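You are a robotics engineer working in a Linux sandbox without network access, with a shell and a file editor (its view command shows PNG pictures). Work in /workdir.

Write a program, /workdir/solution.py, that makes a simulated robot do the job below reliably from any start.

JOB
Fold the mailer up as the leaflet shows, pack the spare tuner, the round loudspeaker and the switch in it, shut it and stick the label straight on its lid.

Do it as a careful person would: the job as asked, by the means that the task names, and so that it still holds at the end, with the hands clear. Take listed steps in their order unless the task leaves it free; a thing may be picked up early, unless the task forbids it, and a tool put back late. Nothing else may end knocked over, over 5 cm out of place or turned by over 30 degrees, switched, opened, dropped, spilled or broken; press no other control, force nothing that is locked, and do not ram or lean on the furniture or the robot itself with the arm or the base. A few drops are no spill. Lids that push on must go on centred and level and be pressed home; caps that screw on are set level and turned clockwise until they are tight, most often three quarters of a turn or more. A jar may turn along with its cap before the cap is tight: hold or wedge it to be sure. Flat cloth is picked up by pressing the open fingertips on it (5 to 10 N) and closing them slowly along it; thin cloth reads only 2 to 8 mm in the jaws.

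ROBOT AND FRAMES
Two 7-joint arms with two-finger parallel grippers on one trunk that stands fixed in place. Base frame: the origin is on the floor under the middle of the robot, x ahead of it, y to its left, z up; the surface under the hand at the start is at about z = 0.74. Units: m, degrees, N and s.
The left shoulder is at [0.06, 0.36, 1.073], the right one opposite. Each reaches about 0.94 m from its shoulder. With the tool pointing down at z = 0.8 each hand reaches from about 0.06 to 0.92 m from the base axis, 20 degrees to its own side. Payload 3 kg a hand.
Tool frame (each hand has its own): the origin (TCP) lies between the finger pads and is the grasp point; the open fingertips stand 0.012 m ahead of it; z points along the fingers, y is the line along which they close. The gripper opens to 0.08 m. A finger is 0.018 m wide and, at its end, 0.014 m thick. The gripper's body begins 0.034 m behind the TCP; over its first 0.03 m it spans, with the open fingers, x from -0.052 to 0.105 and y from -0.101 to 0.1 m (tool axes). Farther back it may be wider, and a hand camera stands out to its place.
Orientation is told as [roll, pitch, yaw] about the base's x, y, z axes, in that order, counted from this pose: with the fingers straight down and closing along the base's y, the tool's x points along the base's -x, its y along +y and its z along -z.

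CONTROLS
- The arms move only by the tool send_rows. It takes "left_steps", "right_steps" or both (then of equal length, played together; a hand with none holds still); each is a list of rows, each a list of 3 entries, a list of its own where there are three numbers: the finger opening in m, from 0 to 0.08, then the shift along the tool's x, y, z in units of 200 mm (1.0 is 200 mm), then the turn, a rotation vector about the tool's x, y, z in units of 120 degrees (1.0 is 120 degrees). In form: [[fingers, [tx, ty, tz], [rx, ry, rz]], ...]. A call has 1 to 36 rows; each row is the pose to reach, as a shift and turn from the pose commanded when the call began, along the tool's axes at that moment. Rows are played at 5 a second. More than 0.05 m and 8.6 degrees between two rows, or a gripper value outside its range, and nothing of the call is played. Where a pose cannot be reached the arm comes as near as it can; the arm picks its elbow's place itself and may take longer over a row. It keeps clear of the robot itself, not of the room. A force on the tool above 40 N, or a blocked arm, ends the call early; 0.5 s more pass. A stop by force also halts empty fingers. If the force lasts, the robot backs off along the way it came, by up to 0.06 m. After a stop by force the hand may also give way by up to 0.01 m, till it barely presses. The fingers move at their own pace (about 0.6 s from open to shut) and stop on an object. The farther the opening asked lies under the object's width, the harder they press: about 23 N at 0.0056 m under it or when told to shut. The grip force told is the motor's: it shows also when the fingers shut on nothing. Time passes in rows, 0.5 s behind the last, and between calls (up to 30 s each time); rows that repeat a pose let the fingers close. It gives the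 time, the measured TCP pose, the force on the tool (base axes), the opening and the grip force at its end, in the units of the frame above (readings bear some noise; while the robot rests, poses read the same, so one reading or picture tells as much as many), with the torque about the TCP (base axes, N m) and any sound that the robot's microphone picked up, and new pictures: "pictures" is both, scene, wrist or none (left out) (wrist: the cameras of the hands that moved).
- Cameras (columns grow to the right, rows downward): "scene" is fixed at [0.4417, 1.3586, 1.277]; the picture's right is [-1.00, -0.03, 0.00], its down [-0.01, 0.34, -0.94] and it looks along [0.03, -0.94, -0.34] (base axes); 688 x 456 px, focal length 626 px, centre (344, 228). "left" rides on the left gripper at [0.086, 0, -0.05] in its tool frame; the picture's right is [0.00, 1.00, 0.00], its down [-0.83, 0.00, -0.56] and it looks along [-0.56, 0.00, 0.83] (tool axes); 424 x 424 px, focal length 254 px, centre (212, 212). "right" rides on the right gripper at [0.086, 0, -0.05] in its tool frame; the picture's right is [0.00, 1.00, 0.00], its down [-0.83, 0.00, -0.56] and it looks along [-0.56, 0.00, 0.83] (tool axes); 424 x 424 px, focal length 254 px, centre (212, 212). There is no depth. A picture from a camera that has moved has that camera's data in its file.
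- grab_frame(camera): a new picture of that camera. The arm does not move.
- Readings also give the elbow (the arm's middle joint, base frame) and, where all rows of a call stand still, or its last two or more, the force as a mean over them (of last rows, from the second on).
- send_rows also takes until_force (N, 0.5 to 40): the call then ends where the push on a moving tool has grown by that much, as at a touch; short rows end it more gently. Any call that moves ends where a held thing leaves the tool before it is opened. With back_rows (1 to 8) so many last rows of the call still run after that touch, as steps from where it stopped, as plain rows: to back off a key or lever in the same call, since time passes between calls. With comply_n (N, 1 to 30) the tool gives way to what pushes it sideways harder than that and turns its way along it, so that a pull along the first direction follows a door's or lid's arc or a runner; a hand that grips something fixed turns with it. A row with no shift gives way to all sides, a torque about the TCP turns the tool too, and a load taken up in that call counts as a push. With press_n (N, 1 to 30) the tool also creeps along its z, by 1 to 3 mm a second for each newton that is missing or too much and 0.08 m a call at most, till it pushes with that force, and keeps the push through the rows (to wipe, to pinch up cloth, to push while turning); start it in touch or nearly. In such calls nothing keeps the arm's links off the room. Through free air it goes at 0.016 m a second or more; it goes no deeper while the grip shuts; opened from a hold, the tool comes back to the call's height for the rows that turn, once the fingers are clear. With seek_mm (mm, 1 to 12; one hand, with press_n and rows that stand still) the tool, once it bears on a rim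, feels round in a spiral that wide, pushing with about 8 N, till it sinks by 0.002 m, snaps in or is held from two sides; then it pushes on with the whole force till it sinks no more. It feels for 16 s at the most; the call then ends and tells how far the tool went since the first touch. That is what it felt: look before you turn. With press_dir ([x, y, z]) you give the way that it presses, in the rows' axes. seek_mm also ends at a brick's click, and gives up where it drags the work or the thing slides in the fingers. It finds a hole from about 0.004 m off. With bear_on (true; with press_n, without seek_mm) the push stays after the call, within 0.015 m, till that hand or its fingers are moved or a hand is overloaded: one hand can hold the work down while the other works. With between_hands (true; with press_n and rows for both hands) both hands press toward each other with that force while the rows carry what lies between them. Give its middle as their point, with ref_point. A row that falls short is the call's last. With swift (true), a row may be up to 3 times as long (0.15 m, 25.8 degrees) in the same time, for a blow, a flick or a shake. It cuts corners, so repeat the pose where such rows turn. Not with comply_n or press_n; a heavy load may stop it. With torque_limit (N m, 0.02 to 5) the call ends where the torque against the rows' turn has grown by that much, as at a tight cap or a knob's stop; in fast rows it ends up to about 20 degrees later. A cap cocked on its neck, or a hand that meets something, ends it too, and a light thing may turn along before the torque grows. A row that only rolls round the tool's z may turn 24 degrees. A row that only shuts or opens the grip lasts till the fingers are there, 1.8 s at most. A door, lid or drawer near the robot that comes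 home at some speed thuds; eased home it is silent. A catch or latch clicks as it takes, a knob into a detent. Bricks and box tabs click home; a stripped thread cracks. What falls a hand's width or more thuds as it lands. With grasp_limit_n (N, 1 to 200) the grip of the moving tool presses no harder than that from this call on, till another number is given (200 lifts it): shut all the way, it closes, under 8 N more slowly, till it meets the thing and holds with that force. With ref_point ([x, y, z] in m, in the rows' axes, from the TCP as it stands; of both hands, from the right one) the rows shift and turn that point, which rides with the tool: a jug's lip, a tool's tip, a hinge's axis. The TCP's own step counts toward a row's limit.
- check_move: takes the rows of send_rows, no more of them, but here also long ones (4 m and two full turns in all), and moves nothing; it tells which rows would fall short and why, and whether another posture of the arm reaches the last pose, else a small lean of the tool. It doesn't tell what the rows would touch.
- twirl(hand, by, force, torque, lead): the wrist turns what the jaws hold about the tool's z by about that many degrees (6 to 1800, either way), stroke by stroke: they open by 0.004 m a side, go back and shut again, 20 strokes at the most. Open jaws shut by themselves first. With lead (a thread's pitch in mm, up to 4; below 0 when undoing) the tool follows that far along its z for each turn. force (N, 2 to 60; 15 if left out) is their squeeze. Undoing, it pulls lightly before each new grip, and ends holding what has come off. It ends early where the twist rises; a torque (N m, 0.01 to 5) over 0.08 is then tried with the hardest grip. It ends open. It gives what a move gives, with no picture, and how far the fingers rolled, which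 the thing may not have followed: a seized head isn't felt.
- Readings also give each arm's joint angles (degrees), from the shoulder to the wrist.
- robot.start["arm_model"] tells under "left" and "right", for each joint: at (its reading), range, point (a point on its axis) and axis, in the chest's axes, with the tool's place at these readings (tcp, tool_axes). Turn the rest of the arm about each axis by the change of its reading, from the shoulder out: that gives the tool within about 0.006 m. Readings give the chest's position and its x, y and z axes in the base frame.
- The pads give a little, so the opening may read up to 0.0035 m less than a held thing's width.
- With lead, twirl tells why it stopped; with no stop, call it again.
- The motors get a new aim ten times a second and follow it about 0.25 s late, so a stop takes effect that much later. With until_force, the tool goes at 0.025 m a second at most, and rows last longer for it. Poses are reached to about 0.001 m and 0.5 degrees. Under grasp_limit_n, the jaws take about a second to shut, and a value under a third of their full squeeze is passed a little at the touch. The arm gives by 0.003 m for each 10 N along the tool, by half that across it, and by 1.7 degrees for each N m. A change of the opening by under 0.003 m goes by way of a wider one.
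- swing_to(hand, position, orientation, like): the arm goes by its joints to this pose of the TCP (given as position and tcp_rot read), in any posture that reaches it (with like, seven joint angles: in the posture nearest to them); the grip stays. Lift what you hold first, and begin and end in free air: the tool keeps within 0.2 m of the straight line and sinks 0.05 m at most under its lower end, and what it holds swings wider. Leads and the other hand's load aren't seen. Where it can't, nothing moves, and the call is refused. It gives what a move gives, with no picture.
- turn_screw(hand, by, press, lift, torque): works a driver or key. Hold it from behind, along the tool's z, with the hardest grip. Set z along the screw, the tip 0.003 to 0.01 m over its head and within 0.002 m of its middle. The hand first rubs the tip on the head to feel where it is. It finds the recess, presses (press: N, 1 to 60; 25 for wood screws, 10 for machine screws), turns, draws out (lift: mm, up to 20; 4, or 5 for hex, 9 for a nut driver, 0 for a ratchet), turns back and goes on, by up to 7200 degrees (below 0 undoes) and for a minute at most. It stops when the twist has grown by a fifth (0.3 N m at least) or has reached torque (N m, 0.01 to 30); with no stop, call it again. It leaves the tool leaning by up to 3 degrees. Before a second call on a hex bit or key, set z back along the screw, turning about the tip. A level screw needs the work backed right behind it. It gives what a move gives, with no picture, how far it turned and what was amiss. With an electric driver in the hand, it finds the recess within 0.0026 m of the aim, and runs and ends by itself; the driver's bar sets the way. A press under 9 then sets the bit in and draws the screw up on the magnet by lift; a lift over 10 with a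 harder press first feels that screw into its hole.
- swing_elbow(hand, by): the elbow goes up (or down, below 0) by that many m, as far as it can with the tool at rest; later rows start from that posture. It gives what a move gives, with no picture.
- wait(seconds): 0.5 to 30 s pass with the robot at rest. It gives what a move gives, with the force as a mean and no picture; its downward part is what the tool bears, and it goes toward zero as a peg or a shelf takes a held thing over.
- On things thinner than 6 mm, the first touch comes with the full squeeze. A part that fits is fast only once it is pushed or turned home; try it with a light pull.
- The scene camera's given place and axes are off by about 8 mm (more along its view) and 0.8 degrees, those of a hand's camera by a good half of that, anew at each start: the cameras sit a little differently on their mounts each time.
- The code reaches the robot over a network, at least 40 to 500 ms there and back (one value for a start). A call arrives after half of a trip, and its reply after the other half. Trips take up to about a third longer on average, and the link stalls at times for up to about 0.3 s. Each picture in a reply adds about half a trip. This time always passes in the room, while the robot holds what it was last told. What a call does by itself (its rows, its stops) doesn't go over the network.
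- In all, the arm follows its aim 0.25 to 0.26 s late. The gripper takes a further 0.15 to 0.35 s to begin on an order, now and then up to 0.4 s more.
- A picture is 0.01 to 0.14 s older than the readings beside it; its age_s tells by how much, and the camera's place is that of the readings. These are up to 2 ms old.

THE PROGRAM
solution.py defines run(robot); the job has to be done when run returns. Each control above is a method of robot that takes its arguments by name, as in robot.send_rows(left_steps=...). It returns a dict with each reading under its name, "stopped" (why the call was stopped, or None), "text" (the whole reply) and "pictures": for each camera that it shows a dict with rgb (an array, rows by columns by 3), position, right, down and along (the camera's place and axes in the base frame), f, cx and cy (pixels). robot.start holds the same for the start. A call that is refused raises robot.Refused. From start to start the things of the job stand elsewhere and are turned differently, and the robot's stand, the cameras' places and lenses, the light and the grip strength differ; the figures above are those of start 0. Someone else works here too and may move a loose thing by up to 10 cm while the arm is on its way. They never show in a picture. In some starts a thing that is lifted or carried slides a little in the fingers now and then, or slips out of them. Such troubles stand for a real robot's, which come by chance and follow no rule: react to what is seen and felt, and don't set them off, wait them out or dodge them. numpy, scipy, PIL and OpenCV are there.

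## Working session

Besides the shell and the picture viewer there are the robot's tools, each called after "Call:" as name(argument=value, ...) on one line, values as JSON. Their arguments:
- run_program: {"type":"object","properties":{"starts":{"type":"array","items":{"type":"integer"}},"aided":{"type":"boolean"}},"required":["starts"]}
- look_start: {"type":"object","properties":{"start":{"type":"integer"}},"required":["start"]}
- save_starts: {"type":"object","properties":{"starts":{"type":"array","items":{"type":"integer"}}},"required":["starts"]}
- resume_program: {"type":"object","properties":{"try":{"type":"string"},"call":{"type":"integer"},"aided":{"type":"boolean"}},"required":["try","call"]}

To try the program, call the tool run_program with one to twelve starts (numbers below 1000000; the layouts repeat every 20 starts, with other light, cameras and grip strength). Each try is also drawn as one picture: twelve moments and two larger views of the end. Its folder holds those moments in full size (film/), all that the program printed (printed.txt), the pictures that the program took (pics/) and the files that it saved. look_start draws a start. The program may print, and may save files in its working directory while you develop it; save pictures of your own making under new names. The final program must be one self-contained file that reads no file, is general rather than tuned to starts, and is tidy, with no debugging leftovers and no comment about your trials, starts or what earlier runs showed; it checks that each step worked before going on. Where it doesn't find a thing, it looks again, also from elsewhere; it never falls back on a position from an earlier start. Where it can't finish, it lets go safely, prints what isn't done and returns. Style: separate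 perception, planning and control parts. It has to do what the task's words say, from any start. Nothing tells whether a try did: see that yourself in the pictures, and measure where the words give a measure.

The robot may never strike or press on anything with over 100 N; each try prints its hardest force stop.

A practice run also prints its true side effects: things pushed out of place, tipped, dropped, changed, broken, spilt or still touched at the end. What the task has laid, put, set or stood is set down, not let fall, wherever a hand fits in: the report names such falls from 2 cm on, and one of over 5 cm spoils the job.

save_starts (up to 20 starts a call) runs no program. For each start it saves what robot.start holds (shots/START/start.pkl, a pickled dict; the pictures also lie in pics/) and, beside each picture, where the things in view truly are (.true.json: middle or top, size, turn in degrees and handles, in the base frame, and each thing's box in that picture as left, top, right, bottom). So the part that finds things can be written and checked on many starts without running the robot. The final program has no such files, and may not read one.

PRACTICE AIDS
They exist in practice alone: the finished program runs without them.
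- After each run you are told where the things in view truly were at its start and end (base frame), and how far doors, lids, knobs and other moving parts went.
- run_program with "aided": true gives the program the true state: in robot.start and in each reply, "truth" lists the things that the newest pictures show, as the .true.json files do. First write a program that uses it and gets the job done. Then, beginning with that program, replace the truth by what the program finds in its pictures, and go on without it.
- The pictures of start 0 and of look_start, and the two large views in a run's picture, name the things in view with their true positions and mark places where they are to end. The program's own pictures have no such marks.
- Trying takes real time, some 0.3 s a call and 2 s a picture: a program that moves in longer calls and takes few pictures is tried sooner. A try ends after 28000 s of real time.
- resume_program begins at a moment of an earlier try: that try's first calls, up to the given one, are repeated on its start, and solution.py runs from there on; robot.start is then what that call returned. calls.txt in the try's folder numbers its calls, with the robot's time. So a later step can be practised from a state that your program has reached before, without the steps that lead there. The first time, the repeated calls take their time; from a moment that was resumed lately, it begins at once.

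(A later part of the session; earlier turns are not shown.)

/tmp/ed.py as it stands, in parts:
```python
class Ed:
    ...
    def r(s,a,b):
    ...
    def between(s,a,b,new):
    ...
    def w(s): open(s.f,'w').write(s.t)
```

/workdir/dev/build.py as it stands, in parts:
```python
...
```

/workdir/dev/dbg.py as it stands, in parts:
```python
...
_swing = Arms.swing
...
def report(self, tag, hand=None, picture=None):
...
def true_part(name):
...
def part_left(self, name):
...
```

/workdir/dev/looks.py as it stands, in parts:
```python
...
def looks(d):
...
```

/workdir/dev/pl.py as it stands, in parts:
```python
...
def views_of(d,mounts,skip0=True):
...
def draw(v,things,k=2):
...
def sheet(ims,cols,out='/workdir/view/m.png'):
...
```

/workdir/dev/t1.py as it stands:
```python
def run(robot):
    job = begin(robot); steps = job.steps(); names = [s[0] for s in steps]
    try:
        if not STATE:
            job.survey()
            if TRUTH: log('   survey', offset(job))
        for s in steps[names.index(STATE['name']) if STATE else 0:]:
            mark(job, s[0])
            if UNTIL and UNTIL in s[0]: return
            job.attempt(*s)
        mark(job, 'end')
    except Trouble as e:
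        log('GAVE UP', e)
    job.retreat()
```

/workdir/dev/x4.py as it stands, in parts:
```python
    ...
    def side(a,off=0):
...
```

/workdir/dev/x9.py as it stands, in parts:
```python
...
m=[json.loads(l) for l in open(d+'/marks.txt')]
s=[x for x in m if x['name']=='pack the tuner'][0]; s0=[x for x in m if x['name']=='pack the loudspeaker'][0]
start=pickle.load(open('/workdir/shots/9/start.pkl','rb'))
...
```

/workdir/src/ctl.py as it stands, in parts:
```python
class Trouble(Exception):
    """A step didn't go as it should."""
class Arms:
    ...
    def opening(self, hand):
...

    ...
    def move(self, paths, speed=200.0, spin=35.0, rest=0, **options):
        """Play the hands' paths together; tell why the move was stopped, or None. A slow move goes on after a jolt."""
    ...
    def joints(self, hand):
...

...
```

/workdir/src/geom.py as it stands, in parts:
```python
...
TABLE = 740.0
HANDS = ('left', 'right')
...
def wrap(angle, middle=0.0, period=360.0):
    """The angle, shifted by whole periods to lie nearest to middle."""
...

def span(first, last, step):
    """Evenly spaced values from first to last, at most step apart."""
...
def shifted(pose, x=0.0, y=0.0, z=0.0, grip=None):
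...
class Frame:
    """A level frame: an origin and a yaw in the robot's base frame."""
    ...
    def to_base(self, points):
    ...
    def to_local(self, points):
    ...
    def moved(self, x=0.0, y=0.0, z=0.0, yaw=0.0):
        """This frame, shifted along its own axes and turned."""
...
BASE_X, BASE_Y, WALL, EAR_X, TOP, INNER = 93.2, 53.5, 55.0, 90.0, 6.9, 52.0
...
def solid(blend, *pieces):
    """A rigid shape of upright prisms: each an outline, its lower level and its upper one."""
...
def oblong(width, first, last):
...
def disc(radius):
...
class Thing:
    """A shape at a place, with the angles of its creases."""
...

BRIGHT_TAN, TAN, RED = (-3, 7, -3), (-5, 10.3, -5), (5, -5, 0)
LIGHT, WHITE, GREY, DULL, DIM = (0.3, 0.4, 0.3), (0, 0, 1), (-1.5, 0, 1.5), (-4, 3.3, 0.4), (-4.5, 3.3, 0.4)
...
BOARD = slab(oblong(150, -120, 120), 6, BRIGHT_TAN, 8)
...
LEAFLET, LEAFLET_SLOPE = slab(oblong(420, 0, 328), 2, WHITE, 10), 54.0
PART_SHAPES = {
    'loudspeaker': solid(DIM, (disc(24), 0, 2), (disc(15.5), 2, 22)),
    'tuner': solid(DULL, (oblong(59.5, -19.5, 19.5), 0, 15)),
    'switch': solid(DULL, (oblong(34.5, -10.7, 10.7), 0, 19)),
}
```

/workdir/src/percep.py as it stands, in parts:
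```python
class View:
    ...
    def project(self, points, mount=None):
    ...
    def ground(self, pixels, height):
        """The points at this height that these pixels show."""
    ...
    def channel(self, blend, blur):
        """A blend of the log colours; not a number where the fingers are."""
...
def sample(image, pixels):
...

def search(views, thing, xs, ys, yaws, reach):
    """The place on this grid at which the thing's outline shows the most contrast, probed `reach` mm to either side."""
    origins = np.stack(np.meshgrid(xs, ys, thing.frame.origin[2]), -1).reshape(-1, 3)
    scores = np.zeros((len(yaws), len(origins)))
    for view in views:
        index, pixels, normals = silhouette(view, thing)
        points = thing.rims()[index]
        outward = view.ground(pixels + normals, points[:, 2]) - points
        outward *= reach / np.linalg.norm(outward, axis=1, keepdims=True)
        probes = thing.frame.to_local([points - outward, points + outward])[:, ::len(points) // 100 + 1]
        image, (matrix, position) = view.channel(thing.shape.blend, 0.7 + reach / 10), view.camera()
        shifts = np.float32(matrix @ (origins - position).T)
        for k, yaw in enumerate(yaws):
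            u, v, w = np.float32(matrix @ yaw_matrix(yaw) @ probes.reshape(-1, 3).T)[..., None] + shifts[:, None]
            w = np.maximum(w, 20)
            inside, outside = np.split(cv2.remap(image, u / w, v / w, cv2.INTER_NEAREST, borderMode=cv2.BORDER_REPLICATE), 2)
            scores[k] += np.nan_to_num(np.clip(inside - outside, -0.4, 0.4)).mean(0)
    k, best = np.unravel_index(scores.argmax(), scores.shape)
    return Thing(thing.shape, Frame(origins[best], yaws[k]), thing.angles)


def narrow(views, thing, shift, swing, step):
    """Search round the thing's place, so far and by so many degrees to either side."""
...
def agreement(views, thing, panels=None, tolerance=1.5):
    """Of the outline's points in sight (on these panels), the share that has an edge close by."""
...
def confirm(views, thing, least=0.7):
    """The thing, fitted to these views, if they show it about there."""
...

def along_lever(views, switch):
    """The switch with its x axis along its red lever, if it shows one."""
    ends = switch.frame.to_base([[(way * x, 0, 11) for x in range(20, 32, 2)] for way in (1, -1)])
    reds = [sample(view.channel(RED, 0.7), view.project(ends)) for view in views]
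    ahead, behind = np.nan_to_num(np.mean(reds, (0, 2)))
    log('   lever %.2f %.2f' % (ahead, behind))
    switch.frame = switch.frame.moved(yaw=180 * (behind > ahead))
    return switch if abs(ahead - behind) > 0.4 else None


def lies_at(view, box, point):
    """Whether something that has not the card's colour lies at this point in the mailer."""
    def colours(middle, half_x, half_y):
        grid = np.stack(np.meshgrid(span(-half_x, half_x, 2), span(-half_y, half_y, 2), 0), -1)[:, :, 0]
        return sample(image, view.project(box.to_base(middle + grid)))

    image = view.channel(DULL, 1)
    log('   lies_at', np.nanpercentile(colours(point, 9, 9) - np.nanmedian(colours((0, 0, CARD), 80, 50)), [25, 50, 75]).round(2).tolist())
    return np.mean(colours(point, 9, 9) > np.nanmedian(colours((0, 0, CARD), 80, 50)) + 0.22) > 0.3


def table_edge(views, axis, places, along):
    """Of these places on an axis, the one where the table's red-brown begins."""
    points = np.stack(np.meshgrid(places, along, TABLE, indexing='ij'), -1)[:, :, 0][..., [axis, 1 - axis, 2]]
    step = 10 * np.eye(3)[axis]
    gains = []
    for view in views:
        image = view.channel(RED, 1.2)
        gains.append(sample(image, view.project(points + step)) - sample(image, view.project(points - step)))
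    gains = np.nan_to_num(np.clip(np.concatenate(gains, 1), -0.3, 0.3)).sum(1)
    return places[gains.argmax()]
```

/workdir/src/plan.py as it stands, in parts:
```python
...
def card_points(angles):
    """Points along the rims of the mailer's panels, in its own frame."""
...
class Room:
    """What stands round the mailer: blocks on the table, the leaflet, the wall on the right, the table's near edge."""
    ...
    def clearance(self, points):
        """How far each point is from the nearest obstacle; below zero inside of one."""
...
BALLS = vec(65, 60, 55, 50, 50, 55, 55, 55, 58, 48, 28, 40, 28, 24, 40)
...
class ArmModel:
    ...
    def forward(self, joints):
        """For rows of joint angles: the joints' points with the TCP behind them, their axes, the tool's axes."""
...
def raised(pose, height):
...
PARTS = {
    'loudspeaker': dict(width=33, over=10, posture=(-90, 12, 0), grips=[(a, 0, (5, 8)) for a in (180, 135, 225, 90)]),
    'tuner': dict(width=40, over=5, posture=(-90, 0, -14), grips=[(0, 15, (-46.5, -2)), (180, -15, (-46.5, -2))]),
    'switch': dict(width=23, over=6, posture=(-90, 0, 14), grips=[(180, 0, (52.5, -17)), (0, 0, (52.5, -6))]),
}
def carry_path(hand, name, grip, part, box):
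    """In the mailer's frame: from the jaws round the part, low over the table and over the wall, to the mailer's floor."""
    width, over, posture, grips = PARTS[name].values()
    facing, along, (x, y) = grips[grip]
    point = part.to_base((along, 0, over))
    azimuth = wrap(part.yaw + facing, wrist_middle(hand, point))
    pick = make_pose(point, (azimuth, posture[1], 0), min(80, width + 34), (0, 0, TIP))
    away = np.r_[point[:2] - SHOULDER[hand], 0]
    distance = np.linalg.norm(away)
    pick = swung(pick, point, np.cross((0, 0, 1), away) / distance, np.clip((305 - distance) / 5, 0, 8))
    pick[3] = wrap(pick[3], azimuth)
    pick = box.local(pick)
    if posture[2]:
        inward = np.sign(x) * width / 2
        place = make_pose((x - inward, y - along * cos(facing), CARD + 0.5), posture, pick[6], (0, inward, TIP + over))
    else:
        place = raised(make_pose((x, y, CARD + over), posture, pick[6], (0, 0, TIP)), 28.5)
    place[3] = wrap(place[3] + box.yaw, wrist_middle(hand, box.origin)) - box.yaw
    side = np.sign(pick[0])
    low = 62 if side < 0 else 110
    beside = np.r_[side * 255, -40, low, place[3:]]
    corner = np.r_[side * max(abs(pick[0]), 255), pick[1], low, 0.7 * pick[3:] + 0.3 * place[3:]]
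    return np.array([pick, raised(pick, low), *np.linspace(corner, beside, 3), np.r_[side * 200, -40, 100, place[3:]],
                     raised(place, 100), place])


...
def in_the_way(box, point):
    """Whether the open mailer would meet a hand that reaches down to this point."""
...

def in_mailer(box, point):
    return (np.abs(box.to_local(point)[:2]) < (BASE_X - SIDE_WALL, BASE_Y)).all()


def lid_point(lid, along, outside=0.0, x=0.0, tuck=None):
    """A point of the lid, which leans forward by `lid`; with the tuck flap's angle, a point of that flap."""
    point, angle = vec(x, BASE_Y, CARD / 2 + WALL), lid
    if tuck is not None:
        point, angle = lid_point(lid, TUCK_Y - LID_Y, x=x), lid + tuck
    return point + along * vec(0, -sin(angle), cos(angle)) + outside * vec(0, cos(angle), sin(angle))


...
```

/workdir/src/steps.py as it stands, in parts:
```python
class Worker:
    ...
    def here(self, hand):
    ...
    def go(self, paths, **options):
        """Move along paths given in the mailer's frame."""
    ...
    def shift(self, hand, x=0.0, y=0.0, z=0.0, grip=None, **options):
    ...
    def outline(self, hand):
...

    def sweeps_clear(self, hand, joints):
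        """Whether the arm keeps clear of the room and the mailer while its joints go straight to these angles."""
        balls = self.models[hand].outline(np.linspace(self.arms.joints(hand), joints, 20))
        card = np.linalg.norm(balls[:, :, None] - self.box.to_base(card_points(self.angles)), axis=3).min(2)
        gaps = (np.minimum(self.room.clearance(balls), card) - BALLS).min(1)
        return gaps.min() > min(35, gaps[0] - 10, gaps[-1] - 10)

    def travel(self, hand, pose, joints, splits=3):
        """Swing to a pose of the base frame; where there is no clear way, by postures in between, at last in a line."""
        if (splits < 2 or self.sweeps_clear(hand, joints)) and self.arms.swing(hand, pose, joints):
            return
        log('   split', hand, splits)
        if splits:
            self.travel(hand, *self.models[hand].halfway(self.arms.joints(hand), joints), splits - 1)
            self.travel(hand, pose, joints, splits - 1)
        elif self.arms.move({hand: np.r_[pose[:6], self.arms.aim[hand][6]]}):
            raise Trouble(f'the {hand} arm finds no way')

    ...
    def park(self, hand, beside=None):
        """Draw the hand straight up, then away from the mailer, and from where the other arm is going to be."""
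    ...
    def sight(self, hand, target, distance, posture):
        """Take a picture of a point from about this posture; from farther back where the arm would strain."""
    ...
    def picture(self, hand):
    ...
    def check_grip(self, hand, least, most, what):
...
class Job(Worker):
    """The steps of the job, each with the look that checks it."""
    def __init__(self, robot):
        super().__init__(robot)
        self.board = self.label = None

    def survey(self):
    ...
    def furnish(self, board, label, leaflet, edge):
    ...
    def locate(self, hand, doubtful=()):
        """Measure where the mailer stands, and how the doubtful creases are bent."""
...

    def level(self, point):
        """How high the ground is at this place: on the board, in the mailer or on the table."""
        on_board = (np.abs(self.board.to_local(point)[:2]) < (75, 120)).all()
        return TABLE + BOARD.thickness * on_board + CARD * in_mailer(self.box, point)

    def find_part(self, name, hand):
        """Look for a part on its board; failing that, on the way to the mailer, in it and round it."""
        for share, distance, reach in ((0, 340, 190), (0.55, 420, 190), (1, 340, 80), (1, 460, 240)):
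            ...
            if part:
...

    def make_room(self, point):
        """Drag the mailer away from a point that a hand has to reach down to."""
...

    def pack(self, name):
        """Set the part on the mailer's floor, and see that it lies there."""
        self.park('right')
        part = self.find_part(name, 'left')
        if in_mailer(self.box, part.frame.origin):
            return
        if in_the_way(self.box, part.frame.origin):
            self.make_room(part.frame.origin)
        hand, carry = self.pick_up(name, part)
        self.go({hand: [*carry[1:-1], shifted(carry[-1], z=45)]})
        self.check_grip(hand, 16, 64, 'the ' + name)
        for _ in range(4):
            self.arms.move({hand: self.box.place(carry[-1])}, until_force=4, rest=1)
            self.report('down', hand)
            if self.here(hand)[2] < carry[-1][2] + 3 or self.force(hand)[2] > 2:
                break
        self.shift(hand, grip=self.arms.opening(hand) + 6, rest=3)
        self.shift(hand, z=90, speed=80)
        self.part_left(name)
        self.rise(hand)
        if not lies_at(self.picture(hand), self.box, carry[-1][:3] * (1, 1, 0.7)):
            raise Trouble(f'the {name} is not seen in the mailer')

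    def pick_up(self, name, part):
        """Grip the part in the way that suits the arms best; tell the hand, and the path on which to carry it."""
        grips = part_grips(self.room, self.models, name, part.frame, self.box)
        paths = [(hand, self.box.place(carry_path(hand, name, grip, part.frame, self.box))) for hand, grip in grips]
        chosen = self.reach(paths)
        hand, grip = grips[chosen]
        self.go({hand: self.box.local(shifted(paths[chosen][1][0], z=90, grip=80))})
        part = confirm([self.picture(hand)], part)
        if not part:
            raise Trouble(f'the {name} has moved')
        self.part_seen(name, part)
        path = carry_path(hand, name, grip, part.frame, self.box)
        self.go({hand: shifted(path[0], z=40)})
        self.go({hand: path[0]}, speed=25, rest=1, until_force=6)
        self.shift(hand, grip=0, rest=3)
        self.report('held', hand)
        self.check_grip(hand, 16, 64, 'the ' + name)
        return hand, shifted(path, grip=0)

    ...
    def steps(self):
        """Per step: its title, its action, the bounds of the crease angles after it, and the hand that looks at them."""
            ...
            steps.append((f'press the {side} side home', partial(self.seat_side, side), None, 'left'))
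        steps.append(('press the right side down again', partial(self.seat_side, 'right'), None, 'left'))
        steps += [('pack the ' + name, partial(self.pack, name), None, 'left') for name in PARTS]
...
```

```bash
cd /workdir && cp -r src old/src_0500 && cat dev/ed.py && python - <<'E'
exec(open('/workdir/dev/ed.py').read())
Ed('steps').between('    def sweeps_clear','    def travel','''    def sweeps_clear(self, hand, joints):
        """Whether the joints can go straight to these angles: with the tool neither sinking nor straying, and clear of all."""
        track = np.linspace(self.arms.joints(hand), joints, 20)
        balls, tool = self.models[hand].outline(track), self.models[hand].forward(track)[0][:, 7]
        astray = np.linalg.norm(tool[:, None] - np.linspace(tool[0], tool[-1], 20), axis=2).min(1).max()
        card = np.linalg.norm(balls[:, :, None] - self.box.to_base(card_points(self.angles)), axis=3).min(2) - 10
        gaps = (np.minimum(self.room.clearance(balls), card) - BALLS).min(1)
        return (astray < 180 and tool[:, 2].min() > tool[[0, -1], 2].min() - 42
                and gaps.min() > min(35, gaps[0] - 10, gaps[-1] - 10))

''').between('    def level(self','    def make_room','''    def level(self, points):
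        """How high the ground is at these places; not a number where no loose part can lie."""
        on_board = (np.abs(self.board.to_local(points)[:, :2]) < (75, 120)).all(1)
        in_mailer = (np.abs(self.box.to_local(points)[:, :2]) < (BASE_X, BASE_Y)).all(1)
        taken = in_mailer | (points[:, 0] < self.room.edge_x) | (self.room.clearance(points + (0, 0, 35)) < 0)
        return np.where(taken, np.nan, TABLE + BOARD.thickness * on_board)

    def find_part(self, name):
        """Look for a part on its board; failing that, round the mailer and the board, and closely where it seems to be."""
        def look(middle, reach, pitch):
            views = [self.sight('left', middle, 340, (azimuth, pitch, 0)) for azimuth in (180, 90)]
            return find_part(views, name, middle, reach, self.level)

        part = look(self.board.origin, 190, -10)
        for place in (*self.box.to_base([(-240, -20, 0), (150, -20, 0), (-200, 200, 0), (0, 170, 0)]), self.board.origin):
            if not part:
                with suppress(Trouble):
                    hint = spot_part([self.sight('left', place, 470, (180, -12, 0))], name, place, 320, self.level, 0.55)
                    part = hint and look(hint.frame.origin, 24, -18)
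        if not part:
            raise Trouble(f'the {name} is not to be seen')
        return part

''').between('    def pack(self','    def pick_up','''    def pack(self, name):
        """Set the part on the mailer's floor, unless it has slipped in already, and see that it lies there."""
        self.park('right')
        if self.failed_at and self.fuller():
            return
        part = self.find_part(name)
        if in_the_way(self.box, part.frame.origin):
            self.make_room(part.frame.origin)
        self.set_down(name, *self.pick_up(name, part))
        self.part_left(name)
        self.locate('left')
        if not self.fuller():
            raise Trouble(f'the {name} is not seen in the mailer')

    def fuller(self):
        """Whether more of the mailer's floor is covered than at the last look."""
        self.park('right')
        view = self.sight('left', self.box.origin, 350, (self.box.yaw - 90, -15, 0))
        before, self.covered = self.covered, covered_area(view, self.box)
        log('   covered', before, self.covered)
        return self.covered > before + 350

    def set_down(self, name, hand, carry):
        """Carry the part into the mailer, and feel for a spot where it reaches the floor; failing that, take it back."""
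        self.go({hand: carry[1:-1]})
        for tried, (x, y) in enumerate(((0, 0), (0, -6), (0, 8), (-6, 0), (6, 0), (0, -12), (0, 16), (0, 0))):
            self.check_grip(hand, 16, 64, 'the ' + name)
            place = shifted(carry[-1], x, y)
            self.go({hand: raised(place, self.here(hand)[2])}, speed=25)
            self.arms.move({hand: self.box.place(place)}, until_force=4, rest=1)
            self.report('down', hand)
            if self.here(hand)[2] < place[2] + 8 + 2.5 * tried:
                self.shift(hand, grip=self.arms.opening(hand) + 6, rest=3)
                self.shift(hand, z=90, speed=80)
                return
            self.shift(hand, z=8, speed=40)
        self.go({hand: carry[-2:0:-1]})
        raise Trouble(f'the {name} does not go down into the mailer')

''').r("self.board = self.label = None","self.board = self.label = None\n        self.covered = 0.0"
).r("partial(self.seat_side, 'right'), None, 'left'))","partial(self.seat_side, 'right'), {}, 'left'))").w()
Ed('percep').r('''def search(views, thing, xs, ys, yaws, reach):
    """The place on this grid at which the thing's outline shows the most contrast, probed `reach` mm to either side."""
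    origins = np.stack(np.meshgrid(xs, ys, thing.frame.origin[2]), -1).reshape(-1, 3)
''','''def search(views, thing, xs, ys, yaws, reach, level=None):
    """The place on this grid at which the thing's outline shows the most contrast, probed `reach` mm to either side."""
    origins = np.stack(np.meshgrid(xs, ys, thing.frame.origin[2]), -1).reshape(-1, 3)
    if level:
        origins[:, 2] = level(origins)
        origins = origins[np.isfinite(origins[:, 2])]
''').between('def find_part(','def along_lever','''def spot_part(views, name, middle, reach, level, least=0.7):
    """Something of a part's shape within reach of a point; `level` tells how high the ground is at given places."""
    part = Thing(PART_SHAPES[name], Frame((*middle[:2], TABLE), 0))
    xs, ys = (span(value - reach, value + reach, 4) for value in middle[:2])
    part = search(views, part, xs, ys, [0] if name == 'loudspeaker' else range(0, 180, 10), 4, level)
    return confirm(views, narrow(views, part, 6, 10, 2), least)


def find_part(views, name, middle, reach, level):
    part = spot_part(views, name, middle, reach, level)
    return along_lever(views, part) if part and name == 'switch' else part


''').between('def lies_at(','def table_edge','''def covered_area(view, box):
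    """How many square millimetres inside the mailer have not the card's colour."""
    grid = np.stack(np.meshgrid(span(-80, 80, 1), span(-49, 49, 1), 12), -1)[:, :, 0]
    colours = sample(view.channel(DULL, 1), view.project(box.to_base(grid)))
    return np.sum(colours > np.nanpercentile(colours, 30) + 0.3)


''').w()
Ed('plan').r("grips=[(0, 15, (-46.5, -2)), (180, -15, (-46.5, -2))]","grips=[(0, 17, (-46.5, -8)), (180, -17, (-46.5, -8))]"
).r("grips=[(180, 0, (52.5, -17)), (0, 0, (52.5, -6))]","grips=[(180, 0, (52.5, -25)), (0, 6, (52.5, -14))]"
).r("grips=[(a, 0, (5, 8))","grips=[(a, 0, (3, 9))"
).r("np.r_[side * 200, -40, 100, place[3:]],\n                     raised(place, 100), place])","np.r_[side * 200, -40, 94, place[3:]],\n                     raised(place, 94), place])"
).between('def in_mailer(','def lid_point','').w()
E
grep -n "in_mailer\|lies_at" src/*.py dev/dbg.py dev/dry.py
cat > dev/x10.py <<'E'
exec(open('/workdir/dev/pl.py').read())
exec(open('/workdir/src/ctl.py').read()+open('/workdir/src/steps.py').read())
def log(*a): print(*a)
import types
def setup(d,title,k=0):
    s=[x for x in map(json.loads,open(d+'/marks.txt')) if title in x['name']][0]
    L=[json.loads(l) for l in open(d+'/looks.txt')][-1]
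    j=Job.__new__(Job); j.room=Room(s['wall']); j.box=Frame(*L['true']); j.furnish(Frame(*s['board']),Frame(*s['label']),Frame(*s['leaflet']),s['edge'])
    M={h:np.array(s['mounts'][h]) for h in HANDS}
    return j,{int(v.name.split('/')[-1][:3]):v for v in views_of(d,M)},L
if __name__=='__main__':
  for d,name,ns in (('081_start30','tuner',(542,546,549,552,556,560,563)),('081_start29','switch',(491,495,499,502,505,509,513,516))):
    j,V,L=setup('/workdir/runs/'+d,'pack the '+name); print(d,[t['centre'] for k,t in L['truth'].items() if k.endswith(name)])
    for n in ns:
        v=V[n]; mid=v.ground([212,160],TABLE); t=time.time()
        p=spot_part([v],name,mid,320,j.level,0.0)
        print(n,p and (p.frame.origin,round(p.frame.yaw),round(agreement([v],p,tolerance=3),2)),round(time.time()-t,1),'covered',covered_area(v,j.box))
        if name=='switch' and p: along_lever([v],p)
E
python dev/x10.py
```

```text
class Ed:
    def __init__(s,n): s.f=f'/workdir/{n}' if '/' in n else f'/workdir/src/{n}.py'; s.t=open(s.f).read()
    def r(s,a,b):
        assert s.t.count(a)==1,(s.f,s.t.count(a),a); s.t=s.t.replace(a,b); return s
    def between(s,a,b,new):
        assert s.t.count(a)==1,(s.f,s.t.count(a),a); i=s.t.index(a); j=s.t.index(b,i+1) if b else len(s.t); s.t=s.t[:i]+new+s.t[j:]; return s
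    def w(s): open(s.f,'w').write(s.t)
src/steps.py:454:        in_mailer = (np.abs(self.box.to_local(points)[:, :2]) < (BASE_X, BASE_Y)).all(1)
src/steps.py:455:        taken = in_mailer | (points[:, 0] < self.room.edge_x) | (self.room.clearance(points + (0, 0, 35)) < 0)
dev/dry.py:36:    A.force=lambda s,h: np.array([0,0,3.1]); W.force=lambda s,h:np.array([0,-17,20.]); G['lies_at']=lambda *a:True; J.label_on_lid=lambda s,h:(s.park(G['OTHER'][h]),s.sight(h,s.box.origin+(0,0,55),300,(180,-10,0)),s.box.moved(*G['LABEL_PLACE'].origin))[2]; W.press=lambda s,h,p,n=0:s.go({h:p}); W.check_grip=lambda *a:None
081_start30 [[0.389, 0.312, 0.747]]
542 (array([637.1 , 153.03, 746.  ]), 98, np.float64(0.38)) 1.5 covered 41
546 (array([394.47, 314.54, 740.  ]), 24, np.float64(0.61)) 0.6 covered 1270
549 (array([768.05,  83.03, 740.  ]), 88, np.float64(0.55)) 0.4 covered 8089
552 (array([ 757.25, -165.  ,  740.  ]), 72, np.float64(0.73)) 0.5 covered 1394
556 (array([336.46,  34.16, 740.  ]), 110, np.float64(0.28)) 0.4 covered 1358
560 (array([393.71, 314.36, 740.  ]), 23, np.float64(0.59)) 0.4 covered 1471
563 (array([638.18, 152.04, 746.  ]), 99, np.float64(0.25)) 0.4 covered 1361
081_start29 [[0.479, -0.041, 0.749]]
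491 (array([579.24, 641.01, 740.  ]), 65, np.float64(0.35)) 0.3 covered 2019
   lever -0.27 1.21
495 (array([230.26, 378.22, 740.  ]), 89, np.float64(0.49)) 0.3 covered 4832
   lever 0.72 0.13
499 (array([470.5 , -34.99, 740.  ]), 150, np.float64(0.81)) 0.3 covered 4258
   lever 1.37 1.55
502 (array([469.67, -36.  , 740.  ]), -34, np.float64(0.86)) 0.3 covered 4564
   lever 1.39 1.35
505 (array([469.91, -35.98, 740.  ]), -32, np.float64(0.81)) 0.3 covered 3673
   lever 1.17 1.24
509 (array([481.42, -61.43, 740.  ]), 97, np.float64(0.47)) 0.2 covered 4508
   lever 0.58 1.45
513 (array([479.49, -41.52, 740.  ]), -30, np.float64(0.72)) 0.2 covered 3721
   lever 1.94 0.46
516 (array([480.93, -31.83, 740.  ]), 52, np.float64(0.86)) 0.2 covered 4601
   lever 0.89 0.78
```

```bash
cd /workdir && cat > dev/x11.py <<'E'
__name__='x'; exec(open('/workdir/dev/x10.py').read())
ims=[]
for d,name,ns in (('081_start30','tuner',(546,560,549,552)),('081_start29','switch',(499,502,505,513))):
    j,V,L=setup('/workdir/runs/'+d,'pack the '+name)
    for n in ns:
        v=V[n]; mid=v.ground([212,160],TABLE)
        p=spot_part([v],name,mid,320,j.level,0.0)
        im=draw(v,[p],4); c=np.int32(4*np.clip(v.project(p.frame.origin),45,379)); ims.append(im[c[1]-180:c[1]+180,c[0]-180:c[0]+180])
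sheet(ims,4)
E
python dev/x11.py >/dev/null
```

```text
(no output)
```

View /workdir/view/m.png

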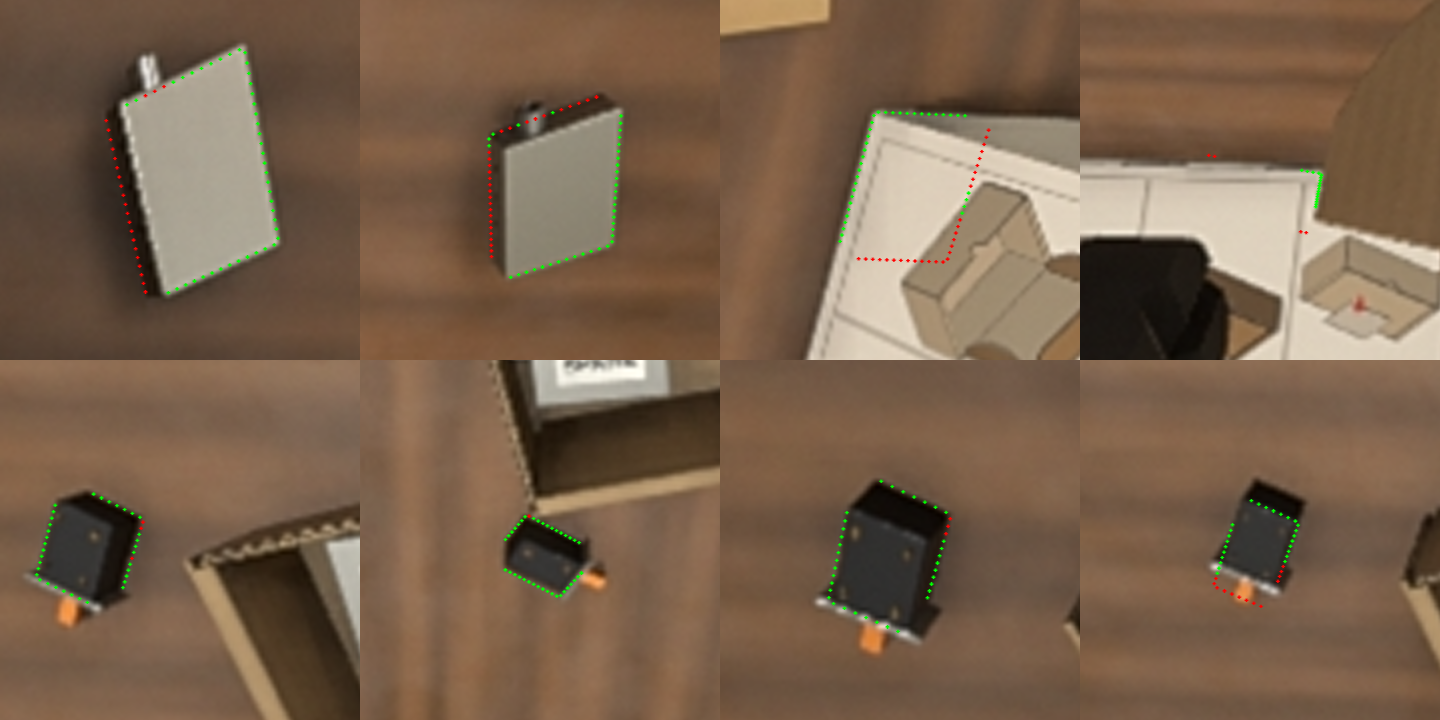

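```bash
cd /workdir && python - <<'E'
exec(open('/workdir/dev/ed.py').read())
Ed('geom').between('PART_SHAPES = {',None,'''TUNER = oblong(59.5, -19.5, 19.5)
# The tuner's sides may mirror the table, so that only its top shows.
PART_SHAPES = {
    'loudspeaker': [solid(DIM, (disc(24), 0, 2), (disc(15.5), 2, 22))],
    'tuner': [solid(DULL, (TUNER, 0, 15)), solid(DULL, (TUNER, 14, 15))],
    'switch': [solid(DULL, (oblong(34.5, -10.7, 10.7), 0, 19))],
}
''').r("BRIGHT_TAN, TAN, RED = (-3, 7, -3), (-5, 10.3, -5), (5, -5, 0)","BRIGHT_TAN, TAN, RED, ORANGE = (-3, 7, -3), (-5, 10.3, -5), (5, -5, 0), (4, -2, -2)").w()
Ed('percep').between('def spot_part(','def covered_area','''def confirm_part(views, name, frame, least=0.7):
    """The part in the shape that fits these views best, if they show it about there."""
    options = [confirm(views, narrow(views, Thing(shape, frame), 6, 10, 2), least) for shape in PART_SHAPES[name]]
    return max(filter(None, options), key=partial(agreement, views), default=None)


def spot_part(views, name, middle, reach, level, least=0.7):
    """Something of a part's shape within reach of a point; `level` tells how high the ground is at given places."""
    part = Thing(PART_SHAPES[name][-1], Frame((*middle[:2], TABLE), 0))
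    xs, ys = (span(value - reach, value + reach, 4) for value in middle[:2])
    part = search(views, part, xs, ys, [0] if name == 'loudspeaker' else range(0, 180, 10), 4, level)
    return confirm_part(views, name, part.frame, least)


def find_part(views, name, middle, reach, level):
    part = spot_part(views, name, middle, reach, level)
    return along_lever(views, part) if part and name == 'switch' else part


def along_lever(views, switch):
    """The switch with its x axis along its orange lever, if it shows one."""
    ends = switch.frame.to_base([[(way * x, y, 11) for x in range(18, 31) for y in range(-6, 7)] for way in (1, -1)])
    colours = np.nan_to_num([sample(view.channel(ORANGE, 0.7), view.project(ends)) for view in views])
    ahead, behind = np.percentile(colours, 85, axis=2).mean(0)
    log('   lever %.2f %.2f' % (ahead, behind))
    switch.frame = switch.frame.moved(yaw=180 * (behind > ahead))
    return switch if abs(ahead - behind) > 0.5 else None


''').w()
Ed('steps').between('    def level(self','    def find_part','''    def level(self, points):
        """How high the ground is at these places; not a number where no loose part can lie."""
        on_board = (np.abs(self.board.to_local(points)[:, :2]) < (75, 120)).all(1)
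        in_mailer = (np.abs(self.box.to_local(points)[:, :2]) < (BASE_X, BASE_Y)).all(1)
        near = np.minimum(*(np.linalg.norm(points - frame.origin, axis=1) for frame in (self.box, self.board))) < 300
        free = near & ~in_mailer & (points[:, 0] > self.room.edge_x) & (self.room.clearance(points + (0, 0, 60)) > 15)
        return np.where(on_board | free, TABLE + BOARD.thickness * on_board, np.nan)

''').r("part = confirm([self.picture(hand)], part)","part = confirm_part([self.picture(hand)], name, part.frame, 0.6, part.shape)").w()
E
sed -i 's/part = confirm_part(\[self.picture(hand)\], name, part.frame, 0.6, part.shape)/part = confirm_part([self.picture(hand)], name, part.frame)/' src/steps.py
python dev/x10.py
cat > dev/x12.py <<'E'
__name__='x'; exec(open('/workdir/dev/x10.py').read())
import re
def log(*a): LV.append(a[0][8:])
for d in sorted(glob.glob('/workdir/runs/07[3-6]*')+glob.glob('/workdir/runs/081*')):
    try: marks=list(map(json.loads,open(d+'/marks.txt')))
    except Exception: continue
    out=[]
    for name in PARTS:
        try: j,V,L=setup(d,'pack the '+name)
        except Exception: continue
        s=[x for x in marks if 'pack the '+name in x['name']][0]; j.box=Frame(*s['box'])
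        s0=[x for x in marks if 'pack the loud' in x['name']][0]
        t=[v for k,v in s0['truth'].items() if k.endswith(name)][0]
        T=Frame((t['centre'][0]*1000,t['centre'][1]*1000,746),t['yaw']+(90 if name=='tuner' else 0))
        vs=[V[n] for n in sorted(V)]
        c=[i for i in range(len(vs)-2) if all(np.linalg.norm(v.project(j.board.origin)-(212,158))<12 and v.position[2]<1090 for v in vs[i:i+2])]
        if len(c)<3: continue
        i=c[{'loudspeaker':0,'tuner':1,'switch':-1}[name]]; LV=[]
        p=find_part(vs[i:i+2],name,j.board.origin,190,j.level)
        f=lambda p,vv: p and '%.1f,%.1f,%.0f/%.2f%s'%(*T.to_local(p.frame.origin)[:2],wrap(p.frame.yaw-T.yaw,0,180 if name=='tuner' else 360)*(name!='loudspeaker'),agreement(vv,p,tolerance=3),'T'*PART_SHAPES[name].index(p.shape))
        q=p and confirm_part(vs[i+2:i+3],name,p.frame)
        out.append(f'{name[0]} {f(p,vs[i:i+2])} {f(q,vs[i+2:i+3])} {"".join(LV)}')
    print(d[-11:],' | '.join(out))
E
python dev/x12.py
```

```text
081_start30 [[0.389, 0.312, 0.747]]
542 (array([395.94, 315.79, 740.  ]), 24, np.float64(0.87)) 0.8 covered 41
546 (array([394.42, 314.57, 740.  ]), 24, np.float64(0.89)) 0.6 covered 1270
549 (array([394.42, 314.56, 740.  ]), 24, np.float64(0.86)) 0.5 covered 8089
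552 (array([465.68, -43.17, 740.  ]), 110, np.float64(0.48)) 0.5 covered 1394
556 (array([346.73,  29.65, 740.  ]), 110, np.float64(0.31)) 0.7 covered 1358
560 (array([393.17, 314.35, 740.  ]), 24, np.float64(0.89)) 0.5 covered 1471
563 (array([637.14, 158.58, 746.  ]), 99, np.float64(0.34)) 0.5 covered 1361
081_start29 [[0.479, -0.041, 0.749]]
491 (array([579.24, 641.01, 740.  ]), 65, np.float64(0.35)) 0.2 covered 2019
   lever -0.26 1.55
495 (array([230.26, 378.22, 740.  ]), 89, np.float64(0.49)) 0.3 covered 4832
   lever 1.02 0.20
499 (array([470.5 , -34.99, 740.  ]), 150, np.float64(0.81)) 0.3 covered 4258
   lever 2.07 2.84
502 (array([469.67, -36.  , 740.  ]), -34, np.float64(0.86)) 0.3 covered 4564
   lever 2.47 1.83
505 (array([469.91, -35.98, 740.  ]), -32, np.float64(0.81)) 0.2 covered 3673
   lever 2.08 1.82
509 (array([481.42, -61.43, 740.  ]), 97, np.float64(0.47)) 0.3 covered 4508
   lever 1.42 1.86
513 (array([479.49, -41.52, 740.  ]), -30, np.float64(0.72)) 0.3 covered 3721
   lever 2.70 1.23
516 (array([480.93, -31.83, 740.  ]), 52, np.float64(0.86)) 0.2 covered 4601
   lever 1.42 1.30
/073_start2 l 0.4,-0.8,-0/0.96 0.3,-0.5,-0/0.86  | t -5.1,0.2,1/0.94T None  | s -9.1,-0.4,0/0.93 -7.6,-0.4,0/0.81  3.40 1.64
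/073_start4 l -1.0,-0.3,0/0.83 -0.0,-1.2,0/0.92  | t -2.9,1.8,-0/0.92T None  | s -8.9,0.0,-0/0.94 -10.2,-0.2,0/0.88  1.38 2.71
/073_start6 l -0.0,-0.7,-0/0.96 None  | t -4.8,0.3,-1/0.93T -3.1,-0.2,-0/0.90T  | s -10.1,0.1,-1/0.94 -8.5,-0.1,-1/0.72  3.25 1.55
/073_start7 l 0.4,0.1,-0/0.94 -0.3,0.8,-0/0.91  | t -3.4,-0.4,0/0.92T None  | s -8.0,1.3,0/0.94 -9.6,0.2,1/0.86  3.69 1.93
074_start12 l 0.1,-0.5,0/0.94 0.5,0.7,0/0.72  | t -5.0,0.7,-0/0.93T None  | s -10.3,0.8,-1/0.94 -8.2,0.3,0/0.81  1.67 2.98
074_start16 l -0.6,-0.6,-0/0.96 -0.5,-0.3,-0/0.86  | t -4.7,0.8,1/0.91T None  | s -8.7,0.2,1/0.94 -8.7,-0.0,0/0.79  3.08 1.36
074_start17 l -0.5,-0.1,-0/0.95 -0.0,-0.9,-0/0.92  | t -4.3,0.0,0/0.93T None  | s -8.2,0.8,0/0.88 -7.9,0.5,-0/0.81  2.99 1.35
/074_start2 l 0.4,-1.0,-0/0.95 0.0,0.0,-0/0.92  | t -4.9,-0.5,-0/0.92T None  | s -8.9,-0.3,-0/0.94 -7.6,-0.3,-1/0.81  3.40 1.63
/075_start0 l -0.9,-0.2,0/0.88 0.4,-0.7,0/0.92  | t -5.0,1.4,-0/0.93T None  | s -9.7,0.5,-0/0.93 -8.4,0.2,-0/0.77  1.68 3.19
075_start11 l -0.8,0.4,0/0.89 1.0,-0.6,0/0.93  | t -3.3,2.0,1/0.91T None  | s None None 
075_start16 l 0.4,-0.8,-0/0.96 -0.3,0.6,-0/0.92  | t -4.5,0.8,1/0.93T -5.0,1.1,0/0.90T  | s -8.7,0.2,1/0.94 -8.3,-0.1,0/0.79  3.09 1.36
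/075_start8 l 0.5,0.0,-0/0.96 -0.8,-0.0,-0/0.88  | t -4.9,0.5,0/0.94T None  | s -9.2,-0.4,1/0.94 -7.9,-0.5,1/0.72  2.51 1.16
/076_start1 l -0.1,1.8,0/0.95 -0.4,0.1,0/0.83  | t -4.9,-0.4,-0/0.93T None  | s -8.5,0.4,-1/0.93 -9.1,-0.2,-1/0.88  1.51 2.19
076_start13 l 1.0,-0.3,-0/0.94 0.6,0.3,-0/0.89  | t -4.6,-0.1,-0/0.93T None  | s -8.7,0.2,-0/0.93 -9.6,-0.4,1/0.88  3.45 1.72
076_start16 l 0.3,-0.8,-0/0.95 -0.1,-0.2,-0/0.88  | t -4.5,0.5,1/0.93T -6.0,0.8,1/0.90T  | s -1.7,52.9,-6/0.94 -1.0,52.9,-6/0.74  2.80 1.33
/076_start3 l 0.2,-1.3,0/0.93 -0.1,-1.4,0/0.82  | t -3.7,1.0,-0/0.92T -5.6,-1.3,0/0.92T  | s -9.1,0.5,-0/0.94 -10.2,0.6,0/0.84  1.67 2.90
081_start25 l -0.6,1.1,0/0.92 -0.5,0.5,0/0.88  | t -4.8,0.5,1/0.93T -6.2,-0.6,-0/0.93T  | s -9.2,0.8,0/0.94 -9.4,0.0,1/0.84  1.82 3.07
081_start29 l -0.1,0.5,0/0.91 -0.6,0.3,0/0.86  | t -4.4,-0.1,-0/0.92 None  | s None None 
081_start30 l 1.0,0.7,-0/0.88 1.1,1.2,-0/0.87  | t -5.1,-1.1,-0/0.92 -4.3,-1.6,2/0.89T 
081_start36 l -0.3,-0.5,-0/0.96 -0.7,0.4,-0/0.92  | t -5.1,0.3,1/0.91T None  | s -9.1,0.5,1/0.94 -8.2,0.4,0/0.79  3.01 1.43
```

```bash
cd /workdir && sed -i 's/(5, -5, 0), (4, -2, -2)/(5, -5, 0), (6, -3, -1.5)/' src/geom.py && python dev/x10.py | grep lever | tr '\n' ' '; python - <<'E'
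exec(open('/workdir/dev/ed.py').read())
Ed('dev/x12.py').between("        if len(c)<3","        p=find_part","""        c=[i for i in c if vs[i+2].position[2]<950 and np.linalg.norm(vs[i+2].ground([212,190],746)-T.origin)<(40 if name!='switch' else 65)]
        if not c: continue
        i=c[-1]; LV=[]
""").w()
E
python dev/x12.py | cut -d'|' -f2-
```

```text
   lever 4.04 8.05    lever 7.52 5.90    lever 8.78 10.53    lever 10.38 8.98    lever 9.77 8.52    lever 7.02 9.03    lever 10.63 6.40    lever 8.98 8.27  t -4.6,0.2,0/0.93T -5.4,0.0,0/0.90T  | s -9.1,-0.4,0/0.93 -7.6,-0.4,0/0.81  9.98 8.91
 s -8.9,0.0,-0/0.94 -10.2,-0.2,0/0.88  7.83 9.64
 t -4.8,0.3,-1/0.93T -3.1,-0.2,-0/0.90T  | s -10.1,0.1,-1/0.94 -8.5,-0.1,-1/0.72  10.25 8.96
 t -3.9,0.1,1/0.93T -3.4,0.4,1/0.93T  | s -8.0,1.3,0/0.94 -9.6,0.2,1/0.86  11.01 9.39
 t -4.7,0.9,0/0.93T -5.8,0.1,0/0.90T  | s -10.3,0.8,-1/0.94 -8.2,0.3,0/0.81  7.92 10.23
 t -4.5,0.5,1/0.93T -6.0,0.3,1/0.92T  | s -8.7,0.2,1/0.94 -8.7,-0.0,0/0.79  10.50 9.04
 t -4.2,0.0,0/0.92T -5.5,-0.3,0/0.90T  | s -8.2,0.8,0/0.88 -7.9,0.5,-0/0.81  10.37 8.39
 t -5.0,-0.1,-0/0.93T -5.6,-0.4,-0/0.90  | s -8.9,-0.3,-0/0.94 -7.6,-0.3,-1/0.81  10.13 8.94
 t -4.5,1.2,-0/0.93T -4.9,0.4,-0/0.90T  | s -9.7,0.5,-0/0.93 -8.4,0.2,-0/0.77  8.07 10.04
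 t -3.3,1.6,1/0.93T -5.4,0.5,2/0.90T  | s -8.7,-0.7,0/0.93 -10.1,-1.0,1/0.88  8.55 9.59
 t -4.5,0.9,1/0.93T -5.5,0.4,1/0.90T  | s -8.7,0.2,1/0.94 -8.3,-0.1,0/0.79  10.51 9.01
 t -4.9,0.3,0/0.93T -3.2,-0.6,-0/0.90T  | s -9.2,-0.4,1/0.94 -7.9,-0.5,1/0.72  10.22 9.12
 t -4.7,-0.8,-0/0.93T -3.7,-1.3,-1/0.90  | s -8.5,0.4,-1/0.93 -9.1,-0.2,-1/0.88  8.68 9.99
 t -5.1,0.5,0/0.93T -3.6,0.1,-0/0.93T  | s -8.7,0.2,-0/0.93 -9.6,-0.4,1/0.88  11.11 9.53
 t -4.5,0.5,1/0.93T -6.0,0.8,1/0.90T  | s -1.7,52.9,-6/0.94 -1.0,52.9,-6/0.74  10.10 8.97
 t -4.3,0.4,-0/0.93T -2.7,-0.2,-0/0.90T  | s -9.1,0.5,-0/0.94 -10.2,0.6,0/0.84  8.44 10.23
 s -9.2,0.8,0/0.94 -9.4,0.0,1/0.84  8.16 10.00
 t -4.2,0.8,0/0.93T -3.5,0.4,0/0.90T  | s -9.0,0.8,-1/0.86 -9.4,0.4,-0/0.88  9.03 10.00
 t -4.7,-0.5,-0/0.93T -2.5,-0.7,-0/0.90T 
 t -4.7,0.4,0/0.92T -5.5,-0.1,0/0.92T  | s -9.1,0.5,1/0.94 -8.2,0.4,0/0.79  10.19 8.92
```

```bash
cd /workdir && python - <<'E'
exec(open('/workdir/dev/ed.py').read())
Ed('percep').r("abs(ahead - behind) > 0.5","abs(ahead - behind) > 0.6").r("colours = sample(view.channel(DULL, 1), view.project(box.to_base(grid)))","colours = sample(view.channel(UNLIKE_CARD, 1), view.project(box.to_base(grid)))").w()
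Ed('geom').r("BLANK = Shape","UNLIKE_CARD = (-4, 3.3, 0.7)\nBLANK = Shape").w()
Ed('steps').r("confirm_part([self.picture(hand)], name, part.frame)","confirm_part([self.picture(hand)], name, part.frame, 0.6)").w()
Ed('dev/dbg.py').r("    ok = _swing(self, *a); CALL[0] += REFUSED * (not ok); return ok","""    was = {k: np.array(t['centre']) for k, t in TRUTH.items() if 'centre' in t and SEEN[k] == CALL[0]}; j = self.joints(a[0])
    ok = _swing(self, *a); CALL[0] += REFUSED * (not ok)
    for k, c in was.items():
        if k in ('mailer', 'label feeder', 'order board') and np.linalg.norm(TRUTH[k]['centre'] - c) > 0.003: log('   BAD SWING', CALL[0], k, 1000 * (TRUTH[k]['centre'] - c), a[0], j, self.joints(a[0]))
    return ok""").r("""    if TRUTH: t = true_part(name); log('   lies'""","""    if TRUTH: t = true_part(name); log('   lies'""").w()
E
python dev/build.py dev/t1.py && sed -n 25,57p dev/dry.py | cut -c1-260
```

```text
            for p in sub:
                q,pts,Jc,e=m.approach(q,p,3); mg=np.minimum(q-m.limits[:,0],m.limits[:,1]-q).min()
                if mg<3: worst(f'{w}:{h[0]}:limit',mg)
                ap=G['gap_between'](m.outline(q[0]),job.models[G['OTHER'][h]].outline(Q[G['OTHER'][h]]))[0]
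                if ap<int(os.environ.get('AP',10)): worst(f'{w}:apart',ap)
                wl=pts[0,2:7,1].min()-job.room.wall_y
                if wl<115: WORST[f'{w}:wall']=min(WORST.get(f'{w}:wall',999),round(wl))
            Q[h]=q[0]; self.aim[h]=rows[h][-1].copy()
    def swing(self,h,p,q): Q[h]=q; self.aim[h]=np.r_[p[:6],self.aim[h][6]]; return True
    A.swing=swing; A.joints=lambda s,h:Q[h]; A.move=move; A.wait=A.look=lambda *a:None; A.can_follow=lambda *a:True
    A.pose=(lambda old:lambda s,h: s.aim[h].copy() if h in s.aim else old(s,h))(A.pose)
    A.force=lambda s,h: np.array([0,0,3.1]); W.force=lambda s,h:np.array([0,-17,20.]); G['lies_at']=lambda *a:True; J.label_on_lid=lambda s,h:(s.park(G['OTHER'][h]),s.sight(h,s.box.origin+(0,0,55),300,(180,-10,0)),s.box.moved(*G['LABEL_PLACE'].origin))[2]; W.p
    W.report=J.part_seen=J.part_left=J.label_report=lambda *a,**k:None; W.picture=lambda *a:None
    G['log']=lambda *a: OUT.append(' '.join(map(str,a))) if VERB or a[0].strip() in('lifter','label grips','split','TROUBLE') else None
    def planned(self,h,q,strain):
        if strain>3: OUT.append(f'   strain {who()} {h} {strain:.1f} {self.models[h].worst}')
    W.planned=planned
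    def locate(self,hand,d=()):
        self.park(G['OTHER'][hand])
        for p in((180,5,0),(180+90*G['SIDE'][hand],5,0)): self.sight(hand,self.box.to_base((0,30,20)),400,p)
    J.locate=locate; J.find_label=lambda s,h:s.label; G['confirm']=lambda v,t:t
    def fp(self,n,h):
        t=G['true_part'](n); return G['Thing'](G['PART_SHAPES'][n],t)
    J.find_part=fp
    job=J(Fake()); job.box=F(*r['box']); job.room.wall_y=r['wall']; job.furnish(F(*r['board']),F(*r['label']),F(*r['leaflet']),r['edge'])
    print('start',s); t0=time.time()
    for stp in job.steps()[:int(os.environ.get('N',99))]:
        job.attempt(*stp)
        pl=np.r_[job.box.origin[:2],job.box.yaw].round().astype(int).tolist()
        if WORST or OUT or VERB: print(' ',stp[0],pl,WORST or '',*['\n'+o for o in OUT])
        WORST.clear(); OUT.clear()
    print('  %.0f s'%(time.time()-t0),flush=True)
for s in sys.argv[1:]: dry(int(s))
```

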